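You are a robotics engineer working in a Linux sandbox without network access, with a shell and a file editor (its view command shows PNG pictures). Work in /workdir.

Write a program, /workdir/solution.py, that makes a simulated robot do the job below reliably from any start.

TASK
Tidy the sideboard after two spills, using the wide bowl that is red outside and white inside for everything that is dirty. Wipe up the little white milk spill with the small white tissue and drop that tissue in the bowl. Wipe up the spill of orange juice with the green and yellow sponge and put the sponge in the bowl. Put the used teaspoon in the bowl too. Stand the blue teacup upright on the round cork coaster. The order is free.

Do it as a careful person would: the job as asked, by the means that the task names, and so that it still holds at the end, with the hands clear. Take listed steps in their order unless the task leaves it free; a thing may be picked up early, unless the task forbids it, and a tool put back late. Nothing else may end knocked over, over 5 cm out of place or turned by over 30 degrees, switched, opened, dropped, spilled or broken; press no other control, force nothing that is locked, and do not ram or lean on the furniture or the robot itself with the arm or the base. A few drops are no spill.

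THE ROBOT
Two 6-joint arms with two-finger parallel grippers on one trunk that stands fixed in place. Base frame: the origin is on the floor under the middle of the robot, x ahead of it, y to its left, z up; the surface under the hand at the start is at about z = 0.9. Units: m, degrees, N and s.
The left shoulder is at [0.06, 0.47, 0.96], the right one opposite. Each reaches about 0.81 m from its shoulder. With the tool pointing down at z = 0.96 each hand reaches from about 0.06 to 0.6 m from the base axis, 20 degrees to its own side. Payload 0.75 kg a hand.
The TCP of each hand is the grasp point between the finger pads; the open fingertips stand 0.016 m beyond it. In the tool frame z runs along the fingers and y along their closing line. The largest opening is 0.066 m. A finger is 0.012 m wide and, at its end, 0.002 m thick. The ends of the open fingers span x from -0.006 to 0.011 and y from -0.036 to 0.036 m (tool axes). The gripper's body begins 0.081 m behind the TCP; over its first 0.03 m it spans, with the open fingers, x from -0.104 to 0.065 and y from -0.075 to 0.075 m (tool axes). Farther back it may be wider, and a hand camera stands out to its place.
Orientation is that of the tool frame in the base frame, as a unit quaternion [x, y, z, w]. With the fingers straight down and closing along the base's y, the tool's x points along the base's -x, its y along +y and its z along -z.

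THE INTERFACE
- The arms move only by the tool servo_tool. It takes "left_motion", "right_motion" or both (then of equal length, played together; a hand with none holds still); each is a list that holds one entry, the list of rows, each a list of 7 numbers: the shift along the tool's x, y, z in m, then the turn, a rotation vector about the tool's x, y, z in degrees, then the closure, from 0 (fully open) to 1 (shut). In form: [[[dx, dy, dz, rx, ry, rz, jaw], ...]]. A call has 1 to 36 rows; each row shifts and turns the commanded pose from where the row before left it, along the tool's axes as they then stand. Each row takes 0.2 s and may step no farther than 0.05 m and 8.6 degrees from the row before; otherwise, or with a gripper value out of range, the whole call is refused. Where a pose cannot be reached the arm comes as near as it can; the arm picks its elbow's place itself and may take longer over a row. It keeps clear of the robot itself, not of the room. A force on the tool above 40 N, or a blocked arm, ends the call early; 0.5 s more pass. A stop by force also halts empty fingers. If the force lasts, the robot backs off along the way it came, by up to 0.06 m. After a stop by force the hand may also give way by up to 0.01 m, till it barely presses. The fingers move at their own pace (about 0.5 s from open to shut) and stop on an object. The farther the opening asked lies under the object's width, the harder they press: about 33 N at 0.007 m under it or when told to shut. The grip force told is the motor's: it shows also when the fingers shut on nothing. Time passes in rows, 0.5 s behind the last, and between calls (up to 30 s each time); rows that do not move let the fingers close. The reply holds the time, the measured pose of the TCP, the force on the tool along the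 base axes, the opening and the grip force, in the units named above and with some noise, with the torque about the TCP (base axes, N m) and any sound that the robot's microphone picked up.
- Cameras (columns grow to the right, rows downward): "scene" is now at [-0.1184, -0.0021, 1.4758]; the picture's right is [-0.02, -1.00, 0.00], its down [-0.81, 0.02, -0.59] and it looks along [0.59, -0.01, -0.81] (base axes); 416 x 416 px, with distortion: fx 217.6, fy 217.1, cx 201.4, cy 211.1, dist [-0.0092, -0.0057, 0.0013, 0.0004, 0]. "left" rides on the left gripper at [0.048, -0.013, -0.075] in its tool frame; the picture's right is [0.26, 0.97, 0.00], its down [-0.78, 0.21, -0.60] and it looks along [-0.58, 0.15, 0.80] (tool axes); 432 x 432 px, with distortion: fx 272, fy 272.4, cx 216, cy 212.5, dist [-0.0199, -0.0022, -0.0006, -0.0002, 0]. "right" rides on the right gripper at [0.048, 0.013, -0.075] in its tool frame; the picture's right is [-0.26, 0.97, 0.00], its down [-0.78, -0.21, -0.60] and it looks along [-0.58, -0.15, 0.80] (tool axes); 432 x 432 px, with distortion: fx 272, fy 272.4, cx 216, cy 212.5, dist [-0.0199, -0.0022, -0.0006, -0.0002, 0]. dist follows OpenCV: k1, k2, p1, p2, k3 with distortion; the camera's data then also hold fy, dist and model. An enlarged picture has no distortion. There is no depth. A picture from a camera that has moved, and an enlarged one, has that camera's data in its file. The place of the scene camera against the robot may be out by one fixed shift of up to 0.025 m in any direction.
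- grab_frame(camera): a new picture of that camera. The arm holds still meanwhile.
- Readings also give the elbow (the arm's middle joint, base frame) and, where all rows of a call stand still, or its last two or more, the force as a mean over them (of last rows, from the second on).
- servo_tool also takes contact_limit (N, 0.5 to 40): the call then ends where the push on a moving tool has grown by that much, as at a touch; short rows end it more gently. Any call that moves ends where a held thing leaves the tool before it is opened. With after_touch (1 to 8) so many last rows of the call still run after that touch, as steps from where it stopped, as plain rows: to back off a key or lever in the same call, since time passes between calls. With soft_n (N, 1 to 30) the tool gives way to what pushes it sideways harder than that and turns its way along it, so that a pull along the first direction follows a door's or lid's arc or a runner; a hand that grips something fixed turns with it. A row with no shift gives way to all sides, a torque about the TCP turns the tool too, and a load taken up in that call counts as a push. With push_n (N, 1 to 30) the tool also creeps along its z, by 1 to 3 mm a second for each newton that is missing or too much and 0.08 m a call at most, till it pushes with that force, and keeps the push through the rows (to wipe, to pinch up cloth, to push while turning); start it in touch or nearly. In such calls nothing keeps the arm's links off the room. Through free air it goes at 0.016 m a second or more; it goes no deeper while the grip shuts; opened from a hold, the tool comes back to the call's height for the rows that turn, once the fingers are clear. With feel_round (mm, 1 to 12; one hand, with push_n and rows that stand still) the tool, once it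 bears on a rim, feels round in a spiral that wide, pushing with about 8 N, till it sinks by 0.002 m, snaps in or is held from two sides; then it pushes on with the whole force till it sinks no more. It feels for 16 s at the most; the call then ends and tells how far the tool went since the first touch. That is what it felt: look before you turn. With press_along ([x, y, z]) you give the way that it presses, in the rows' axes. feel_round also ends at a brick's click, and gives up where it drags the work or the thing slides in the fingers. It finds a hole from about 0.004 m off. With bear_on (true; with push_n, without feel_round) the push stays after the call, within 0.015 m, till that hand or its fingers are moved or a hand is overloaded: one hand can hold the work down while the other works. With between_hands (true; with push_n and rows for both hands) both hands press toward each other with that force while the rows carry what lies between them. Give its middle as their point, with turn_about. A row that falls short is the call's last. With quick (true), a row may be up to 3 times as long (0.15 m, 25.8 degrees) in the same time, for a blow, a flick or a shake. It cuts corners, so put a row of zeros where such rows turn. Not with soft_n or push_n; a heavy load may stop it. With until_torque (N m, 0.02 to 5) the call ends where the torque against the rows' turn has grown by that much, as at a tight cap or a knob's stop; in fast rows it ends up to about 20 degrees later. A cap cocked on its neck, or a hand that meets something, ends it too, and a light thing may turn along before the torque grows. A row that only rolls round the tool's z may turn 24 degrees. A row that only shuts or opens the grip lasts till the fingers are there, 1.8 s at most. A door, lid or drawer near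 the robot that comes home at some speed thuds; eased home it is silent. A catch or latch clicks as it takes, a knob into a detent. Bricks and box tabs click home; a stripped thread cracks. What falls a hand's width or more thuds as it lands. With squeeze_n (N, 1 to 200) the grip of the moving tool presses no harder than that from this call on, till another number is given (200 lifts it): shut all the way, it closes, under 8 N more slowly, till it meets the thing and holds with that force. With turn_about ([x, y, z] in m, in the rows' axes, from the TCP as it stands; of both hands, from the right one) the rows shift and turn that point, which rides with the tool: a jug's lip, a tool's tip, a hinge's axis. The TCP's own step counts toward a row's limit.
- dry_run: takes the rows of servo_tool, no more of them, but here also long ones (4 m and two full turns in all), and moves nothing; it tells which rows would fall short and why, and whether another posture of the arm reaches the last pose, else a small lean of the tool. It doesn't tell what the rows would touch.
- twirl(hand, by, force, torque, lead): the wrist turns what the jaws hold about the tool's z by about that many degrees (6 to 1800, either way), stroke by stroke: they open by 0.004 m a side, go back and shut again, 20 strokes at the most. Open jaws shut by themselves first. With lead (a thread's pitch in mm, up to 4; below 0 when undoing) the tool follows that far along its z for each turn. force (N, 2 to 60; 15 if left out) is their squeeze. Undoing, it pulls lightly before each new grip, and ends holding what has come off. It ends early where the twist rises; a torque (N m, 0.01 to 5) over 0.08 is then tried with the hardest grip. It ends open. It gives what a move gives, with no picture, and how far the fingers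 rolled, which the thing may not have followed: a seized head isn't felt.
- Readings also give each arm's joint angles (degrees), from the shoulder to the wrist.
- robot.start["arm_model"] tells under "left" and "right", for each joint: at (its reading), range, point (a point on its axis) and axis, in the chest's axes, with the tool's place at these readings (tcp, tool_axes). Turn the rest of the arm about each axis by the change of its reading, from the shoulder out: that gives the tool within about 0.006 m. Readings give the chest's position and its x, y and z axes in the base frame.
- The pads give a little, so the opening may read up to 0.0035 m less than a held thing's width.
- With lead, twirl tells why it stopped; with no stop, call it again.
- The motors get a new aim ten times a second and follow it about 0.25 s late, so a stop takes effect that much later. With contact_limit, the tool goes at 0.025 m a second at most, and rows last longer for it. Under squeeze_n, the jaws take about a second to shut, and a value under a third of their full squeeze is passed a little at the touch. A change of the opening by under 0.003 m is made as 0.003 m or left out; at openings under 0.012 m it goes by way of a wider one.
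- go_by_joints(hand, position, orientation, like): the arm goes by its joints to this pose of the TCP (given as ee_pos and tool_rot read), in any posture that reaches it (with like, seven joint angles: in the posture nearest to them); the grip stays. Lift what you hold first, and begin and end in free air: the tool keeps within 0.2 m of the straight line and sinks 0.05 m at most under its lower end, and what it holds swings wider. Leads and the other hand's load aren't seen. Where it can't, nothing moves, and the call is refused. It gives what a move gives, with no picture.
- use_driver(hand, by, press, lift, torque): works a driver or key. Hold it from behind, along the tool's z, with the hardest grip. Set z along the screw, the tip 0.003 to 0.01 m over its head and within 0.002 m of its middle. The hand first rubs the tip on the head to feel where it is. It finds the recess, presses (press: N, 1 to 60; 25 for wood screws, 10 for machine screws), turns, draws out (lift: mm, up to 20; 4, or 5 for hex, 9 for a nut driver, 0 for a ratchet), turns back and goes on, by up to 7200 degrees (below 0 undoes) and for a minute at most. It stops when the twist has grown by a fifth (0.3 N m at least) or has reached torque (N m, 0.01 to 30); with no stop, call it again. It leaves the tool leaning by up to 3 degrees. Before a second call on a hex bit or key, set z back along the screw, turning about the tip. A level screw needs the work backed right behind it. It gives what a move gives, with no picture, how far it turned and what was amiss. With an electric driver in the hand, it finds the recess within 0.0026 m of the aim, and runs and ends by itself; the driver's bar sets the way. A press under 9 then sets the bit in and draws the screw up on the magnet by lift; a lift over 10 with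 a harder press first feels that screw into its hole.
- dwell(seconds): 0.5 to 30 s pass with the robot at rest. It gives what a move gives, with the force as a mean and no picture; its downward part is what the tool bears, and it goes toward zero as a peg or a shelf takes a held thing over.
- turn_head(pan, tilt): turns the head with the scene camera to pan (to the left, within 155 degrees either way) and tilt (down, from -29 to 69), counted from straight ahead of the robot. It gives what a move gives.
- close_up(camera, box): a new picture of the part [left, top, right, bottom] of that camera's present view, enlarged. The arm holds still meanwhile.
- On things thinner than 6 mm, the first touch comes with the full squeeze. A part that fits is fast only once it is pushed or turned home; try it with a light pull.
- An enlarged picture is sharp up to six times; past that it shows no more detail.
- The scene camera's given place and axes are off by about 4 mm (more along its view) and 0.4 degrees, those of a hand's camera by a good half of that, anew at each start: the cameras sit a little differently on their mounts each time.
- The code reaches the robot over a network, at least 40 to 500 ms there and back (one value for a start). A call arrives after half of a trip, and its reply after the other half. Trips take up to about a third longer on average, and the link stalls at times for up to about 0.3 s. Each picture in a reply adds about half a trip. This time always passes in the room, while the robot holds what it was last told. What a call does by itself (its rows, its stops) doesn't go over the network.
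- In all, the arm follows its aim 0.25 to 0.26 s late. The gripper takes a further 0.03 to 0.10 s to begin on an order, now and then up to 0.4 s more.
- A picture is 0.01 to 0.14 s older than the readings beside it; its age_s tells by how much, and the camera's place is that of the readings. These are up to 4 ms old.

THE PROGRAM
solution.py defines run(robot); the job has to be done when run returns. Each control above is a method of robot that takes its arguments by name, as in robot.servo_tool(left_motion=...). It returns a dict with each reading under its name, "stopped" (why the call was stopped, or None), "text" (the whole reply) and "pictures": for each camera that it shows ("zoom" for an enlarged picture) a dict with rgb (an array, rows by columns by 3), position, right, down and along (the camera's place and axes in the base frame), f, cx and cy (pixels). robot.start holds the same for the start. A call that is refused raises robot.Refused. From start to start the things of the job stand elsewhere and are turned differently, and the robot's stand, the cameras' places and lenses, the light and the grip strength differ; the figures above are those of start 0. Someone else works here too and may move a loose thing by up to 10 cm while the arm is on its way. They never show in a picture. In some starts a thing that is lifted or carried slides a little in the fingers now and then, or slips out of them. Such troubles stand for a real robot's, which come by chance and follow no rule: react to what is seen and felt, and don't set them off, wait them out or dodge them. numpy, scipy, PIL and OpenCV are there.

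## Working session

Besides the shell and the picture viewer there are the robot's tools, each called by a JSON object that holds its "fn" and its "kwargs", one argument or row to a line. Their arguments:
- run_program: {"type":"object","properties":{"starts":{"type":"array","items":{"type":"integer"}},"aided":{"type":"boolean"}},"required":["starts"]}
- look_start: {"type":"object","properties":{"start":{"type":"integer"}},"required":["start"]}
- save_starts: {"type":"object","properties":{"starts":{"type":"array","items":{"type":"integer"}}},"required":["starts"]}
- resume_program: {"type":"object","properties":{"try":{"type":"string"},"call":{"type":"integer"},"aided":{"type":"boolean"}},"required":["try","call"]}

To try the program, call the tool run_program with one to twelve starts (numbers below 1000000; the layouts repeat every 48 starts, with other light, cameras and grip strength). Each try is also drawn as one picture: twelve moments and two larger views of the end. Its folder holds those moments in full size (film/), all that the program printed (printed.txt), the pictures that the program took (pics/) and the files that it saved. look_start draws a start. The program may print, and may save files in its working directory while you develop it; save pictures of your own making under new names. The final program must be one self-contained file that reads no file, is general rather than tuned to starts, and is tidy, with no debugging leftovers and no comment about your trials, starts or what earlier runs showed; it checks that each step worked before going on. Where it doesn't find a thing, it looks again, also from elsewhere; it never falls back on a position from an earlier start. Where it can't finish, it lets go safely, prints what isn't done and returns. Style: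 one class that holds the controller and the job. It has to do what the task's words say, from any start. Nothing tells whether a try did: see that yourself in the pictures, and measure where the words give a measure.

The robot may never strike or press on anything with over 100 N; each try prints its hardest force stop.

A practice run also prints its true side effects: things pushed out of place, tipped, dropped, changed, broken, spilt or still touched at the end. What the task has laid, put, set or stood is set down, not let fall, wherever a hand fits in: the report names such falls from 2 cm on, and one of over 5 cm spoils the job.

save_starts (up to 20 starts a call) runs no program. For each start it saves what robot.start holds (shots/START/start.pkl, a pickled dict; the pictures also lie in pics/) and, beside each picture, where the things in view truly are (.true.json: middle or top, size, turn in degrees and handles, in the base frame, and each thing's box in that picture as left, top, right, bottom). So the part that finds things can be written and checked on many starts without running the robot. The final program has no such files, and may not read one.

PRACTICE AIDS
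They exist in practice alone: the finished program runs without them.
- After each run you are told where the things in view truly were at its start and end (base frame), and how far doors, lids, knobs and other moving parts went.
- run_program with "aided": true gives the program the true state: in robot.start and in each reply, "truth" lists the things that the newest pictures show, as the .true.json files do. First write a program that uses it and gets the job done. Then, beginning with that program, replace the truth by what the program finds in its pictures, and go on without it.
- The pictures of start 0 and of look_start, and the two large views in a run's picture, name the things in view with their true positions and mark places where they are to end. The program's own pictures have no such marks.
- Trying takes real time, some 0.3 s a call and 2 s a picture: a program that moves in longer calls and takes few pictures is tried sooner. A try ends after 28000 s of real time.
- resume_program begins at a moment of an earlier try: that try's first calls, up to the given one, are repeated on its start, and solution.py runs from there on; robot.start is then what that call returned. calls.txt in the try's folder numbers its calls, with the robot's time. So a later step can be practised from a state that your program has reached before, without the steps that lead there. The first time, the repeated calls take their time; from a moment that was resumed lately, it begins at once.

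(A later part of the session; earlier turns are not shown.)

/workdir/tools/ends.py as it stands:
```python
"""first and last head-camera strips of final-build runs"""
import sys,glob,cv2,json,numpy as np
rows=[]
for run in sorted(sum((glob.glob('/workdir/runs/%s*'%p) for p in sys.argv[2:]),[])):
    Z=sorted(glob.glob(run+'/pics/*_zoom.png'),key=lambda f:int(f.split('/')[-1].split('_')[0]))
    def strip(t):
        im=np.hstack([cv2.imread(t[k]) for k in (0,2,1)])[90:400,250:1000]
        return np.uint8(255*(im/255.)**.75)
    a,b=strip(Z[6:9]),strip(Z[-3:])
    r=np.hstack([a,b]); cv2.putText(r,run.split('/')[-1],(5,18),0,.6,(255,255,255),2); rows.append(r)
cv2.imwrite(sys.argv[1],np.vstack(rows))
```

{"fn": "run_program", "kwargs": {
  "starts": [3000,3003,3007,3011,3015,3018,3021,3024,3027,3031,3036,3040],
  "aided": false
}}

```text
start 3000: the program ran to its end; ended at 459 s after 331 calls; force stops 0; side effects: none; picture: runs/057_start3000/film.png
truly, at the start (base frame, m): small tissue middle [0.409, -0.083, 0.905], its own corners [[0.348, -0.063, 0.9], [0.39, -0.151, 0.9], [0.475, -0.113, 0.906], [0.429, -0.017, 0.9]], 92% lying open; noodle bowl middle [0.37, 0.09, 0.942], turned -90.0 degrees; teaspoon middle [0.472, 0.404, 0.907], turned 160.0 degrees; sponge middle [0.401, 0.254, 0.916]; teacup middle [0.287, -0.2, 0.931], turned 101.0 degrees; coaster top [0.561, 0.133, 0.906], turned -137.0 degrees; purple towel middle [0.578, -0.568, 1.111], its own corners [[0.589, -0.306, 0.903], [0.48, -0.881, 0.906], [0.689, -0.922, 1.101], [0.701, -0.26, 1.101]], 24% lying open; spare vacuum jug middle [0.595, -0.405, 1.067], turned 107.0 degrees; spare vacuum jug middle [0.595, -0.58, 1.067], turned 107.0 degrees; coaster middle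 [0.561, 0.133, 0.903], turned -137.0 degrees; spare vacuum jug middle [0.594, -0.755, 1.055], turned 107.0 degrees
truly, at the end (base frame, m): small tissue middle [0.369, 0.082, 0.925], its own corners [[0.359, 0.074, 0.914], [0.38, 0.054, 0.917], [0.387, 0.115, 0.912], [0.349, 0.099, 0.92]], 17% lying open; noodle bowl middle [0.37, 0.09, 0.942], turned -90.0 degrees; teaspoon middle [0.388, 0.112, 0.947], turned -133.0 degrees; sponge middle [0.386, 0.119, 0.971]; teacup middle [0.559, 0.146, 0.937], turned 102.0 degrees; water jug lid middle [0.552, 0.62, 1.226], turned to -0.0 degrees (shut 0.0, open 80.0); water jug middle [0.532, 0.624, 1.058], turned -11.0 degrees; purple towel middle [0.578, -0.568, 1.111], its own corners [[0.589, -0.306, 0.903], [0.48, -0.881, 0.906], [0.689, -0.922, 1.101], [0.701, -0.26, 1.101]], 24% lying open
truly, parts that move: water jug lid turns from 0 (shut) to 80 (open) degrees: -0 at the start, -0 to -0 on the way, -0 at the end; jug end drawer slides from 0 (shut) to 268 (open) mm: 0 at the start, 0 to 0 on the way, 0 at the end; centre drawer slides from 0 (shut) to 268 (open) mm: 0 at the start, 0 to 0 on the way, 0 at the end; towel end drawer slides from 0 (shut) to 268 (open) mm: 0 at the start, 0 to 0 on the way, 0 at the end

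start 3003: the program ran to its end; ended at 439 s after 329 calls; force stops 0; side effects: none; picture: runs/057_start3003/film.png
truly, at the start (base frame, m): small tissue middle [0.409, -0.183, 0.905], its own corners [[0.348, -0.163, 0.9], [0.39, -0.251, 0.9], [0.475, -0.213, 0.906], [0.429, -0.117, 0.9]], 92% lying open; noodle bowl middle [0.37, -0.01, 0.942], turned -90.0 degrees; teaspoon middle [0.473, 0.312, 0.907], turned -176.0 degrees; sponge middle [0.437, 0.184, 0.916]; teacup middle [0.284, -0.341, 0.931], turned -37.0 degrees; coaster top [0.585, 0.105, 0.906], turned 78.0 degrees; purple towel middle [0.578, -0.668, 1.111], its own corners [[0.589, -0.406, 0.903], [0.48, -0.981, 0.906], [0.689, -1.022, 1.101], [0.701, -0.36, 1.101]], 24% lying open; spare vacuum jug middle [0.595, -0.68, 1.067], turned 107.0 degrees; coaster middle [0.585, 0.105, 0.903], turned 78.0 degrees
truly, at the end (base frame, m): noodle bowl middle [0.37, -0.01, 0.942], turned -90.0 degrees; teaspoon middle [0.377, -0.04, 0.949], turned 105.0 degrees; sponge middle [0.37, -0.009, 0.956]; teacup middle [0.591, 0.108, 0.937], turned 5.0 degrees; purple towel middle [0.578, -0.668, 1.111], its own corners [[0.589, -0.406, 0.903], [0.48, -0.981, 0.906], [0.689, -1.022, 1.101], [0.701, -0.36, 1.101]], 24% lying open; water jug lid middle [0.552, 0.52, 1.226], turned to -0.0 degrees (shut 0.0, open 80.0); water jug middle [0.532, 0.524, 1.058], turned -11.0 degrees; spare vacuum jug middle [0.595, -0.68, 1.067], turned 107.0 degrees
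truly, parts that move: water jug lid turns from 0 (shut) to 80 (open) degrees: -0 at the start, -0 to -0 on the way, -0 at the end; jug end drawer slides from 0 (shut) to 268 (open) mm: 0 at the start, 0 to 0 on the way, 0 at the end; centre drawer slides from 0 (shut) to 268 (open) mm: 0 at the start, 0 to 0 on the way, 0 at the end

start 3007: the program ran to its end; ended at 387 s after 309 calls; force stops 0; side effects: none; picture: runs/057_start3007/film.png
truly, at the start (base frame, m): small tissue middle [0.409, 0.017, 0.905], its own corners [[0.348, 0.037, 0.9], [0.39, -0.051, 0.9], [0.475, -0.013, 0.906], [0.429, 0.083, 0.9]], 92% lying open; noodle bowl middle [0.37, 0.19, 0.942], turned -90.0 degrees; teaspoon middle [0.595, 0.412, 0.907], turned -23.0 degrees; sponge middle [0.325, 0.35, 0.916]; teacup middle [0.274, -0.108, 0.931], turned -176.0 degrees; coaster top [0.609, 0.242, 0.906], turned -171.0 degrees; purple towel middle [0.578, -0.468, 1.111], its own corners [[0.589, -0.206, 0.903], [0.48, -0.781, 0.906], [0.689, -0.822, 1.101], [0.701, -0.16, 1.101]], 24% lying open; spare vacuum jug middle [0.595, -0.48, 1.067], turned 107.0 degrees; spare vacuum jug middle [0.595, -0.305, 1.067], turned 107.0 degrees; spare vacuum jug middle [0.594, -0.655, 1.055], turned 107.0 degrees; coaster middle [0.609, 0.242, 0.903], turned -171.0 degrees; towel end drawer middle [0.404, -0.53, 0.748], slid to 0.0 (shut 0.0, open 0.268)
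truly, at the end (base frame, m): small tissue middle [0.335, 0.168, 0.93], its own corners [[0.322, 0.181, 0.931], [0.313, 0.167, 0.945], [0.348, 0.145, 0.938], [0.352, 0.184, 0.908]], 17% lying open; noodle bowl middle [0.37, 0.19, 0.942], turned -90.0 degrees; teaspoon middle [0.397, 0.207, 0.949], turned -126.0 degrees; sponge middle [0.374, 0.205, 0.956]; teacup middle [0.596, 0.235, 0.937], turned -145.0 degrees; water jug lid middle [0.552, 0.72, 1.226], turned to -0.0 degrees (shut 0.0, open 80.0); water jug middle [0.532, 0.724, 1.058], turned -11.0 degrees; wooden serving board middle [0.25, -1.02, 0.909], turned -86.0 degrees
truly, parts that move: towel end drawer slides from 0 (shut) to 268 (open) mm: 0 at the start, 0 to 0 on the way, 0 at the end; water jug lid turns from 0 (shut) to 80 (open) degrees: -0 at the start, -0 to -0 on the way, -0 at the end; jug end drawer slides from 0 (shut) to 268 (open) mm: 0 at the start, 0 to 0 on the way, 0 at the end; centre drawer slides from 0 (shut) to 268 (open) mm: 0 at the start, 0 to 0 on the way, 0 at the end

start 3011: the program ran to its end; ended at 457 s after 346 calls; force stops 0; side effects: none; picture: runs/057_start3011/film.png
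truly, at the start (base frame, m): small tissue middle [0.409, -0.083, 0.905], its own corners [[0.348, -0.063, 0.9], [0.39, -0.151, 0.9], [0.475, -0.113, 0.906], [0.429, -0.017, 0.9]], 92% lying open; noodle bowl middle [0.348, 0.09, 0.942], turned 92.0 degrees; teaspoon middle [0.503, 0.358, 0.907], turned 90.0 degrees; sponge middle [0.307, 0.255, 0.916]; teacup middle [0.282, -0.224, 0.931], turned -70.0 degrees; coaster top [0.564, 0.125, 0.906], turned -79.0 degrees; purple towel middle [0.578, -0.568, 1.111], its own corners [[0.589, -0.306, 0.903], [0.48, -0.881, 0.906], [0.689, -0.922, 1.101], [0.701, -0.26, 1.101]], 24% lying open; spare vacuum jug middle [0.595, -0.405, 1.067], turned 107.0 degrees; spare vacuum jug middle [0.595, -0.58, 1.067], turned 107.0 degrees; coaster middle [0.564, 0.125, 0.903], turned -79.0 degrees; spare vacuum jug middle [0.594, -0.755, 1.055], turned 107.0 degrees
truly, at the end (base frame, m): noodle bowl middle [0.348, 0.089, 0.942], turned 91.0 degrees; teaspoon middle [0.318, 0.085, 0.948], turned -9.0 degrees; sponge middle [0.32, 0.094, 0.969]; teacup middle [0.571, 0.117, 0.937], turned -49.0 degrees; water jug lid middle [0.552, 0.62, 1.226], turned to -0.0 degrees (shut 0.0, open 80.0); water jug middle [0.532, 0.624, 1.058], turned -11.0 degrees; purple towel middle [0.578, -0.568, 1.111], its own corners [[0.589, -0.306, 0.903], [0.48, -0.881, 0.906], [0.689, -0.922, 1.101], [0.701, -0.26, 1.101]], 24% lying open; spare vacuum jug middle [0.595, -0.58, 1.067], turned 107.0 degrees; spare vacuum jug middle [0.594, -0.755, 1.055], turned 107.0 degrees
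truly, parts that move: water jug lid turns from 0 (shut) to 80 (open) degrees: -0 at the start, -0 to -0 on the way, -0 at the end; jug end drawer slides from 0 (shut) to 268 (open) mm: 0 at the start, 0 to 0 on the way, 0 at the end; centre drawer slides from 0 (shut) to 268 (open) mm: 0 at the start, 0 to 0 on the way, 0 at the end

start 3015: the program ran to its end; ended at 474 s after 346 calls; force stops 0; side effects: none; picture: runs/057_start3015/film.png
truly, at the start (base frame, m): small tissue middle [0.409, -0.083, 0.905], its own corners [[0.348, -0.063, 0.9], [0.39, -0.151, 0.9], [0.475, -0.113, 0.906], [0.429, -0.017, 0.9]], 92% lying open; noodle bowl middle [0.37, 0.09, 0.942], turned -90.0 degrees; teaspoon middle [0.482, 0.374, 0.907], turned -148.0 degrees; sponge middle [0.28, 0.251, 0.916]; teacup middle [0.327, -0.24, 0.931], turned -36.0 degrees; coaster top [0.582, 0.223, 0.906], turned -38.0 degrees; purple towel middle [0.578, -0.568, 1.111], its own corners [[0.589, -0.306, 0.903], [0.48, -0.881, 0.906], [0.689, -0.922, 1.101], [0.701, -0.26, 1.101]], 24% lying open; spare vacuum jug middle [0.595, -0.405, 1.067], turned 107.0 degrees; spare vacuum jug middle [0.595, -0.58, 1.067], turned 107.0 degrees; coaster middle [0.582, 0.223, 0.903], turned -38.0 degrees; spare vacuum jug middle [0.594, -0.755, 1.055], turned 107.0 degrees; water jug lid middle [0.552, 0.62, 1.226], turned to -0.0 degrees (shut 0.0, open 80.0); water jug middle [0.532, 0.624, 1.058], turned -11.0 degrees
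truly, at the end (base frame, m): noodle bowl middle [0.37, 0.09, 0.942], turned -90.0 degrees; teaspoon middle [0.37, 0.118, 0.947], turned -90.0 degrees; sponge middle [0.37, 0.087, 0.957]; teacup middle [0.59, 0.234, 0.937], turned 26.0 degrees; water jug lid middle [0.552, 0.62, 1.226], turned to -0.0 degrees (shut 0.0, open 80.0); water jug middle [0.532, 0.624, 1.058], turned -11.0 degrees; purple towel middle [0.578, -0.568, 1.111], its own corners [[0.589, -0.306, 0.903], [0.48, -0.881, 0.906], [0.689, -0.922, 1.101], [0.701, -0.26, 1.101]], 24% lying open; spare vacuum jug middle [0.595, -0.58, 1.067], turned 107.0 degrees; spare vacuum jug middle [0.594, -0.755, 1.055], turned 107.0 degrees
truly, parts that move: water jug lid turns from 0 (shut) to 80 (open) degrees: -0 at the start, -0 to -0 on the way, -0 at the end; jug end drawer slides from 0 (shut) to 268 (open) mm: 0 at the start, 0 to 0 on the way, 0 at the end; centre drawer slides from 0 (shut) to 268 (open) mm: 0 at the start, 0 to 0 on the way, 0 at the end

start 3018: the program ran to its end; ended at 585 s after 360 calls; force stops 0; side effects: none; picture: runs/057_start3018/film.png
truly, at the start (base frame, m): small tissue middle [0.409, -0.183, 0.905], its own corners [[0.348, -0.163, 0.9], [0.39, -0.251, 0.9], [0.475, -0.213, 0.906], [0.429, -0.117, 0.9]], 92% lying open; noodle bowl middle [0.37, -0.01, 0.942], turned -90.0 degrees; teaspoon middle [0.593, 0.252, 0.907], turned -162.0 degrees; sponge middle [0.339, 0.15, 0.916]; teacup middle [0.281, -0.326, 0.931], turned 174.0 degrees; coaster top [0.573, 0.049, 0.906], turned 117.0 degrees; coaster middle [0.573, 0.049, 0.903], turned 117.0 degrees; centre drawer middle [0.404, -0.189, 0.748], slid to 0.0 (shut 0.0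, open 0.268)
truly, at the end (base frame, m): small tissue middle [0.336, 0.005, 0.927], its own corners [[0.323, 0.019, 0.938], [0.331, -0.023, 0.924], [0.361, -0.004, 0.908], [0.338, 0.015, 0.931]], 15% lying open; noodle bowl middle [0.37, -0.01, 0.942], turned -91.0 degrees; teaspoon middle [0.397, -0.02, 0.948], turned 140.0 degrees; sponge middle [0.359, -0.017, 0.96]; teacup middle [0.571, 0.036, 0.937], turned -101.0 degrees; purple towel middle [0.577, -0.668, 1.111], its own corners [[0.589, -0.406, 0.903], [0.48, -0.981, 0.906], [0.689, -1.022, 1.101], [0.701, -0.36, 1.101]], 24% lying open; water jug middle [0.533, 0.523, 1.058], turned -11.0 degrees; water jug lid middle [0.552, 0.52, 1.226], turned to -0.0 degrees (shut 0.0, open 80.0); spare vacuum jug middle [0.595, -0.68, 1.067], turned 107.0 degrees
truly, parts that move: centre drawer slides from 0 (shut) to 268 (open) mm: 0 at the start, 0 to 0 on the way, 0 at the end; water jug lid turns from 0 (shut) to 80 (open) degrees: -0 at the start, -0 to -0 on the way, -0 at the end; jug end drawer slides from 0 (shut) to 268 (open) mm: 0 at the start, 0 to 0 on the way, 0 at the end; towel end drawer slides from 0 (shut) to 268 (open) mm: 0 at the start, 0 to 0 on the way, 0 at the end

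start 3021: the program ran to its end; ended at 499 s after 358 calls; force stops 0; side effects: none; picture: runs/057_start3021/film.png
truly, at the start (base frame, m): small tissue middle [0.409, -0.183, 0.905], its own corners [[0.348, -0.163, 0.9], [0.39, -0.251, 0.9], [0.475, -0.213, 0.906], [0.429, -0.117, 0.9]], 92% lying open; noodle bowl middle [0.34, -0.013, 0.942], turned 91.0 degrees; teaspoon middle [0.52, 0.298, 0.907], turned 74.0 degrees; sponge middle [0.297, 0.138, 0.916]; teacup middle [0.374, -0.326, 0.931], turned -9.0 degrees; coaster top [0.56, 0.101, 0.906], turned -97.0 degrees; coaster middle [0.56, 0.101, 0.903], turned -97.0 degrees
truly, at the end (base frame, m): small tissue middle [0.32, -0.016, 0.926], its own corners [[0.303, -0.014, 0.917], [0.322, -0.024, 0.908], [0.337, -0.034, 0.931], [0.285, -0.026, 0.947]], 12% lying open; noodle bowl middle [0.34, -0.013, 0.942], turned 91.0 degrees; teaspoon middle [0.315, -0.001, 0.947], turned -28.0 degrees; sponge middle [0.343, -0.015, 0.957]; teacup middle [0.55, 0.116, 0.937], turned 127.0 degrees; water jug lid middle [0.552, 0.52, 1.226], turned to -0.0 degrees (shut 0.0, open 80.0); water jug middle [0.533, 0.523, 1.058], turned -11.0 degrees; purple towel middle [0.577, -0.668, 1.111], its own corners [[0.589, -0.406, 0.903], [0.48, -0.981, 0.906], [0.689, -1.022, 1.101], [0.701, -0.36, 1.101]], 24% lying open; spare vacuum jug middle [0.595, -0.68, 1.067], turned 107.0 degrees
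truly, parts that move: water jug lid turns from 0 (shut) to 80 (open) degrees: -0 at the start, -0 to -0 on the way, -0 at the end; jug end drawer slides from 0 (shut) to 268 (open) mm: 0 at the start, 0 to 0 on the way, 0 at the end; centre drawer slides from 0 (shut) to 268 (open) mm: 0 at the start, 0 to 0 on the way, 0 at the end; towel end drawer slides from 0 (shut) to 268 (open) mm: 0 at the start, 0 to 0 on the way, 0 at the end

start 3024: the program ran to its end; ended at 441 s after 295 calls; force stops 0; side effects: none; picture: runs/057_start3024/film.png
truly, at the start (base frame, m): small tissue middle [0.409, -0.133, 0.905], its own corners [[0.348, -0.113, 0.9], [0.39, -0.201, 0.9], [0.475, -0.163, 0.906], [0.429, -0.067, 0.9]], 92% lying open; noodle bowl middle [0.344, 0.038, 0.942], turned 87.0 degrees; teaspoon middle [0.536, 0.386, 0.907], turned -96.0 degrees; sponge middle [0.336, 0.201, 0.916]; teacup middle [0.3, -0.286, 0.931], turned -30.0 degrees; coaster top [0.545, 0.035, 0.906], turned -52.0 degrees; spare vacuum jug middle [0.595, -0.455, 1.067], turned 107.0 degrees; purple towel middle [0.578, -0.618, 1.111], its own corners [[0.589, -0.356, 0.903], [0.48, -0.931, 0.906], [0.689, -0.972, 1.101], [0.701, -0.31, 1.101]], 24% lying open; spare vacuum jug middle [0.595, -0.63, 1.067], turned 107.0 degrees; coaster middle [0.545, 0.035, 0.903], turned -52.0 degrees; water jug lid middle [0.552, 0.57, 1.226], turned to -0.0 degrees (shut 0.0, open 80.0); spare vacuum jug middle [0.594, -0.805, 1.055], turned 107.0 degrees
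truly, at the end (base frame, m): noodle bowl middle [0.344, 0.038, 0.942], turned 87.0 degrees; teaspoon middle [0.341, 0.009, 0.948], turned 65.0 degrees; sponge middle [0.344, 0.043, 0.957]; teacup middle [0.563, 0.035, 0.937], turned -6.0 degrees; coaster top [0.545, 0.035, 0.906], turned -52.0 degrees; water jug lid middle [0.552, 0.57, 1.226], turned to -0.0 degrees (shut 0.0, open 80.0); water jug middle [0.532, 0.574, 1.058], turned -11.0 degrees; purple towel middle [0.578, -0.618, 1.111], its own corners [[0.589, -0.356, 0.903], [0.48, -0.931, 0.906], [0.689, -0.972, 1.101], [0.701, -0.31, 1.101]], 24% lying open; spare vacuum jug middle [0.595, -0.63, 1.067], turned 107.0 degrees
truly, parts that move: water jug lid turns from 0 (shut) to 80 (open) degrees: -0 at the start, -0 to -0 on the way, -0 at the end; jug end drawer slides from 0 (shut) to 268 (open) mm: 0 at the start, 0 to 0 on the way, 0 at the end; centre drawer slides from 0 (shut) to 268 (open) mm: 0 at the start, 0 to 0 on the way, 0 at the end; towel end drawer slides from 0 (shut) to 268 (open) mm: 0 at the start, 0 to 0 on the way, 0 at the end

start 3027: the program ran to its end; ended at 439 s after 330 calls; force stops 0; side effects: none; picture: runs/057_start3027/film.png
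truly, at the start (base frame, m): small tissue middle [0.409, -0.083, 0.905], its own corners [[0.348, -0.063, 0.9], [0.39, -0.151, 0.9], [0.475, -0.113, 0.906], [0.429, -0.017, 0.9]], 92% lying open; noodle bowl middle [0.315, 0.095, 0.942], turned 96.0 degrees; teaspoon middle [0.472, 0.271, 0.907], turned 85.0 degrees; sponge middle [0.314, 0.27, 0.916]; teacup middle [0.395, -0.236, 0.931], turned -74.0 degrees; coaster top [0.575, 0.143, 0.906], turned 74.0 degrees; purple towel middle [0.578, -0.568, 1.111], its own corners [[0.589, -0.306, 0.903], [0.48, -0.881, 0.906], [0.689, -0.922, 1.101], [0.701, -0.26, 1.101]], 24% lying open; spare vacuum jug middle [0.595, -0.405, 1.067], turned 107.0 degrees; spare vacuum jug middle [0.595, -0.58, 1.067], turned 107.0 degrees; coaster middle [0.575, 0.143, 0.903], turned 74.0 degrees; spare vacuum jug middle [0.594, -0.755, 1.055], turned 107.0 degrees
truly, at the end (base frame, m): small tissue middle [0.296, 0.089, 0.92], its own corners [[0.29, 0.089, 0.911], [0.305, 0.066, 0.911], [0.336, 0.072, 0.934], [0.292, 0.086, 0.908]], 19% lying open; noodle bowl middle [0.315, 0.095, 0.942], turned 96.0 degrees; teaspoon middle [0.347, 0.081, 0.95], turned 152.0 degrees; sponge middle [0.326, 0.085, 0.961]; teacup middle [0.58, 0.138, 0.937], turned -35.0 degrees; water jug lid middle [0.552, 0.62, 1.226], turned to -0.0 degrees (shut 0.0, open 80.0); water jug middle [0.532, 0.624, 1.058], turned -11.0 degrees; purple towel middle [0.578, -0.568, 1.111], its own corners [[0.589, -0.306, 0.903], [0.48, -0.881, 0.906], [0.689, -0.922, 1.101], [0.701, -0.26, 1.101]], 24% lying open
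truly, parts that move: water jug lid turns from 0 (shut) to 80 (open) degrees: -0 at the start, -0 to -0 on the way, -0 at the end; jug end drawer slides from 0 (shut) to 268 (open) mm: 0 at the start, 0 to 0 on the way, 0 at the end; centre drawer slides from 0 (shut) to 268 (open) mm: 0 at the start, 0 to 0 on the way, 0 at the end

start 3031: the program ran to its end; ended at 517 s after 338 calls; force stops 0; side effects: none; picture: runs/057_start3031/film.png
truly, at the start (base frame, m): small tissue middle [0.459, -0.083, 0.905], its own corners [[0.398, -0.063, 0.9], [0.44, -0.151, 0.9], [0.525, -0.113, 0.906], [0.479, -0.017, 0.9]], 92% lying open; noodle bowl middle [0.42, 0.09, 0.942], turned -90.0 degrees; teaspoon middle [0.507, 0.304, 0.907], turned 108.0 degrees; sponge middle [0.331, 0.259, 0.916]; teacup middle [0.375, -0.225, 0.931], turned 34.0 degrees; coaster top [0.644, 0.215, 0.906], turned 47.0 degrees; purple towel middle [0.628, -0.568, 1.111], its own corners [[0.639, -0.306, 0.903], [0.53, -0.881, 0.906], [0.739, -0.922, 1.101], [0.751, -0.26, 1.101]], 24% lying open; spare vacuum jug middle [0.645, -0.405, 1.067], turned 107.0 degrees; spare vacuum jug middle [0.645, -0.58, 1.067], turned 107.0 degrees
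truly, at the end (base frame, m): small tissue middle [0.423, 0.071, 0.916], its own corners [[0.398, 0.074, 0.908], [0.432, 0.056, 0.918], [0.446, 0.103, 0.917], [0.419, 0.058, 0.913]], 17% lying open; noodle bowl middle [0.42, 0.09, 0.942], turned -90.0 degrees; teaspoon middle [0.45, 0.074, 0.95], turned 149.0 degrees; sponge middle [0.421, 0.089, 0.956]; teacup middle [0.642, 0.227, 0.937], turned 93.0 degrees; water jug middle [0.582, 0.624, 1.058], turned -11.0 degrees; water jug lid middle [0.602, 0.62, 1.226], turned to -0.0 degrees (shut 0.0, open 80.0)
truly, parts that move: water jug lid turns from 0 (shut) to 80 (open) degrees: -0 at the start, -0 to -0 on the way, -0 at the end; jug end drawer slides from 0 (shut) to 268 (open) mm: 0 at the start, 0 to 0 on the way, 0 at the end; centre drawer slides from 0 (shut) to 268 (open) mm: 0 at the start, 0 to 0 on the way, 0 at the end

start 3036: the program ran to its end; ended at 430 s after 316 calls; force stops 0; side effects: teaspoon was let fall 2 cm into its place; picture: runs/057_start3036/film.png
truly, at the start (base frame, m): small tissue middle [0.409, -0.133, 0.905], its own corners [[0.348, -0.113, 0.9], [0.39, -0.201, 0.9], [0.475, -0.163, 0.906], [0.429, -0.067, 0.9]], 92% lying open; noodle bowl middle [0.37, 0.04, 0.942], turned -90.0 degrees; teaspoon middle [0.568, 0.352, 0.907], turned -98.0 degrees; sponge middle [0.339, 0.209, 0.916]; teacup middle [0.284, -0.148, 0.931], turned 97.0 degrees; coaster top [0.561, 0.074, 0.906], turned -112.0 degrees; spare vacuum jug middle [0.595, -0.455, 1.067], turned 107.0 degrees; purple towel middle [0.578, -0.618, 1.111], its own corners [[0.589, -0.356, 0.903], [0.48, -0.931, 0.906], [0.689, -0.972, 1.101], [0.701, -0.31, 1.101]], 24% lying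 open; spare vacuum jug middle [0.595, -0.63, 1.067], turned 107.0 degrees; coaster middle [0.561, 0.074, 0.903], turned -112.0 degrees; spare vacuum jug middle [0.594, -0.805, 1.055], turned 107.0 degrees
truly, at the end (base frame, m): small tissue middle [0.347, 0.04, 0.918], its own corners [[0.334, 0.043, 0.916], [0.324, 0.03, 0.928], [0.384, 0.018, 0.913], [0.365, 0.052, 0.93]], 17% lying open; noodle bowl middle [0.37, 0.04, 0.942], turned -90.0 degrees; teaspoon middle [0.373, 0.012, 0.947], turned 87.0 degrees; sponge middle [0.365, 0.038, 0.957]; teacup middle [0.56, 0.079, 0.937], turned 91.0 degrees; water jug lid middle [0.552, 0.57, 1.226], turned to -0.0 degrees (shut 0.0, open 80.0); water jug middle [0.532, 0.574, 1.058], turned -11.0 degrees; purple towel middle [0.578, -0.618, 1.111], its own corners [[0.589, -0.356, 0.903], [0.48, -0.931, 0.906], [0.689, -0.972, 1.101], [0.701, -0.31, 1.101]], 24% lying open; spare vacuum jug middle [0.595, -0.63, 1.067], turned 107.0 degrees
truly, parts that move: water jug lid turns from 0 (shut) to 80 (open) degrees: -0 at the start, -0 to -0 on the way, -0 at the end; jug end drawer slides from 0 (shut) to 268 (open) mm: 0 at the start, 0 to 0 on the way, 0 at the end; centre drawer slides from 0 (shut) to 268 (open) mm: 0 at the start, 0 to 0 on the way, 0 at the end

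start 3040: the program ran to its end; ended at 497 s after 356 calls; force stops 0; side effects: none; picture: runs/057_start3040/film.png
truly, at the start (base frame, m): small tissue middle [0.409, -0.083, 0.905], its own corners [[0.348, -0.063, 0.9], [0.39, -0.151, 0.9], [0.475, -0.113, 0.906], [0.429, -0.017, 0.9]], 92% lying open; noodle bowl middle [0.37, 0.09, 0.942], turned -90.0 degrees; teaspoon middle [0.585, 0.382, 0.907], turned 130.0 degrees; sponge middle [0.264, 0.26, 0.916]; teacup middle [0.355, -0.245, 0.931], turned -77.0 degrees; coaster top [0.553, 0.14, 0.906], turned 90.0 degrees; purple towel middle [0.578, -0.568, 1.111], its own corners [[0.589, -0.306, 0.903], [0.48, -0.881, 0.906], [0.689, -0.922, 1.101], [0.701, -0.26, 1.101]], 24% lying open; spare vacuum jug middle [0.595, -0.405, 1.067], turned 107.0 degrees; spare vacuum jug middle [0.595, -0.58, 1.067], turned 107.0 degrees; coaster middle [0.553, 0.14, 0.903], turned 90.0 degrees; spare vacuum jug middle [0.594, -0.755, 1.055], turned 107.0 degrees
truly, at the end (base frame, m): small tissue middle [0.364, 0.083, 0.925], its own corners [[0.343, 0.101, 0.908], [0.358, 0.06, 0.938], [0.388, 0.071, 0.948], [0.361, 0.11, 0.908]], 18% lying open; noodle bowl middle [0.37, 0.09, 0.942], turned -90.0 degrees; teaspoon middle [0.4, 0.099, 0.948], turned -143.0 degrees; sponge middle [0.368, 0.085, 0.959]; teacup middle [0.551, 0.127, 0.937], turned -69.0 degrees; water jug lid middle [0.552, 0.62, 1.226], turned to -0.0 degrees (shut 0.0, open 80.0); water jug middle [0.532, 0.624, 1.058], turned -11.0 degrees; purple towel middle [0.578, -0.568, 1.111], its own corners [[0.589, -0.306, 0.903], [0.48, -0.881, 0.906], [0.689, -0.922, 1.101], [0.701, -0.26, 1.101]], 24% lying open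; spare vacuum jug middle [0.595, -0.58, 1.067], turned 107.0 degrees; spare vacuum jug middle [0.594, -0.755, 1.055], turned 107.0 degrees
truly, parts that move: water jug lid turns from 0 (shut) to 80 (open) degrees: -0 at the start, -0 to -0 on the way, -0 at the end; jug end drawer slides from 0 (shut) to 268 (open) mm: 0 at the start, 0 to 0 on the way, 0 at the end; centre drawer slides from 0 (shut) to 268 (open) mm: 0 at the start, 0 to 0 on the way, 0 at the end
```

```bash
cd /workdir && cmp solution.py /tmp/solution_v11.py && echo same && python tools/ends.py /tmp/ends.png 057; ls -d runs/057_*; for d in runs/057_*; do echo $d zoom $(ls $d/pics/*_zoom.png 2>/dev/null | wc -l) calls $(wc -l < $d/calls.txt); cat $d/printed.txt | head -10; done; cat tools/story.py | head -40
```

```text
same
runs/057_start3000
runs/057_start3003
runs/057_start3007
runs/057_start3011
runs/057_start3015
runs/057_start3018
runs/057_start3021
runs/057_start3024
runs/057_start3027
runs/057_start3031
runs/057_start3036
runs/057_start3040
runs/057_start3000 zoom 93 calls 331
runs/057_start3003 zoom 93 calls 329
runs/057_start3007 zoom 90 calls 309
runs/057_start3011 zoom 99 calls 346
runs/057_start3015 zoom 96 calls 346
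runs/057_start3018 zoom 96 calls 360
runs/057_start3021 zoom 105 calls 358
runs/057_start3024 zoom 84 calls 295
runs/057_start3027 zoom 93 calls 330
runs/057_start3031 zoom 93 calls 338
runs/057_start3036 zoom 90 calls 316
runs/057_start3040 zoom 99 calls 356
"""all head-camera strips of one run, small"""
import sys,glob,cv2,numpy as np
run=glob.glob('/workdir/runs/%s'%sys.argv[2])[0]; skip=int(sys.argv[3]) if len(sys.argv)>3 else 0
Z=sorted(glob.glob(run+'/pics/*_zoom.png'),key=lambda f:int(f.split('/')[-1].split('_')[0])); ims=[]
for i in range(3*skip,len(Z)-2,3):
    t=Z[i:i+3]; im=np.hstack([cv2.imread(t[k]) for k in (0,2,1)])[40:400,250:1030]
    im=cv2.resize(np.uint8(255*(im/255.)**.75),None,fx=.48,fy=.48,interpolation=cv2.INTER_AREA)
    cv2.putText(im,t[0].split('/')[-1].split('_')[0],(3,14),0,.5,(0,255,255),1); ims.append(im)
ims+=[np.zeros_like(ims[0])]*(-len(ims)%4)
cv2.imwrite(sys.argv[1],np.vstack([np.hstack(ims[i:i+4]) for i in range(0,len(ims),4)]))
```

View /tmp/ends.png

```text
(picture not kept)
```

```bash
cd /workdir && cat tools/ends.py; for s in 3003 3011 3015 3024 3018 3021 3040 3036; do python tools/story.py /tmp/s$s.png 057_start$s 8; done
python - <<'E'
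import cv2,glob,numpy as np
rows=[]
for s in (3007,3027,3036):
    Z=sorted(glob.glob(f'/workdir/runs/057_start{s}/pics/*_zoom.png'),key=lambda f:int(f.split('/')[-1].split('_')[0]))
    r=[]
    for t in (Z[:3],Z[-3:]):
        im=np.hstack([cv2.imread(t[k]) for k in (0,2,1)])[60:330,600:960]
        im=cv2.resize(np.uint8(255*(im/255.)**.75),None,fx=2,fy=2,interpolation=cv2.INTER_CUBIC)
        cv2.putText(im,str(s),(3,20),0,.7,(0,255,255),2); r.append(im)
    rows.append(np.hstack(r))
cv2.imwrite('/tmp/speck.png',np.vstack(rows))
E
python - <<'E'
import cv2,numpy as np
for n,(a,b) in enumerate(((3003,3011),(3015,3024),(3018,3021),(3040,3036))):
    A,B=[cv2.imread(f'/tmp/s{s}.png') for s in (a,b)]
    for im,s in ((A,a),(B,b)): cv2.putText(im,str(s),(60,18),0,.7,(0,0,255),2)
    cv2.imwrite(f'/tmp/pair{n}.png',np.vstack([A,B]))
E
```

```text
"""first and last head-camera strips of final-build runs"""
import sys,glob,cv2,json,numpy as np
rows=[]
for run in sorted(sum((glob.glob('/workdir/runs/%s*'%p) for p in sys.argv[2:]),[])):
    Z=sorted(glob.glob(run+'/pics/*_zoom.png'),key=lambda f:int(f.split('/')[-1].split('_')[0]))
    def strip(t):
        im=np.hstack([cv2.imread(t[k]) for k in (0,2,1)])[90:400,250:1000]
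        return np.uint8(255*(im/255.)**.75)
    a,b=strip(Z[6:9]),strip(Z[-3:])
    r=np.hstack([a,b]); cv2.putText(r,run.split('/')[-1],(5,18),0,.6,(255,255,255),2); rows.append(r)
cv2.imwrite(sys.argv[1],np.vstack(rows))
```

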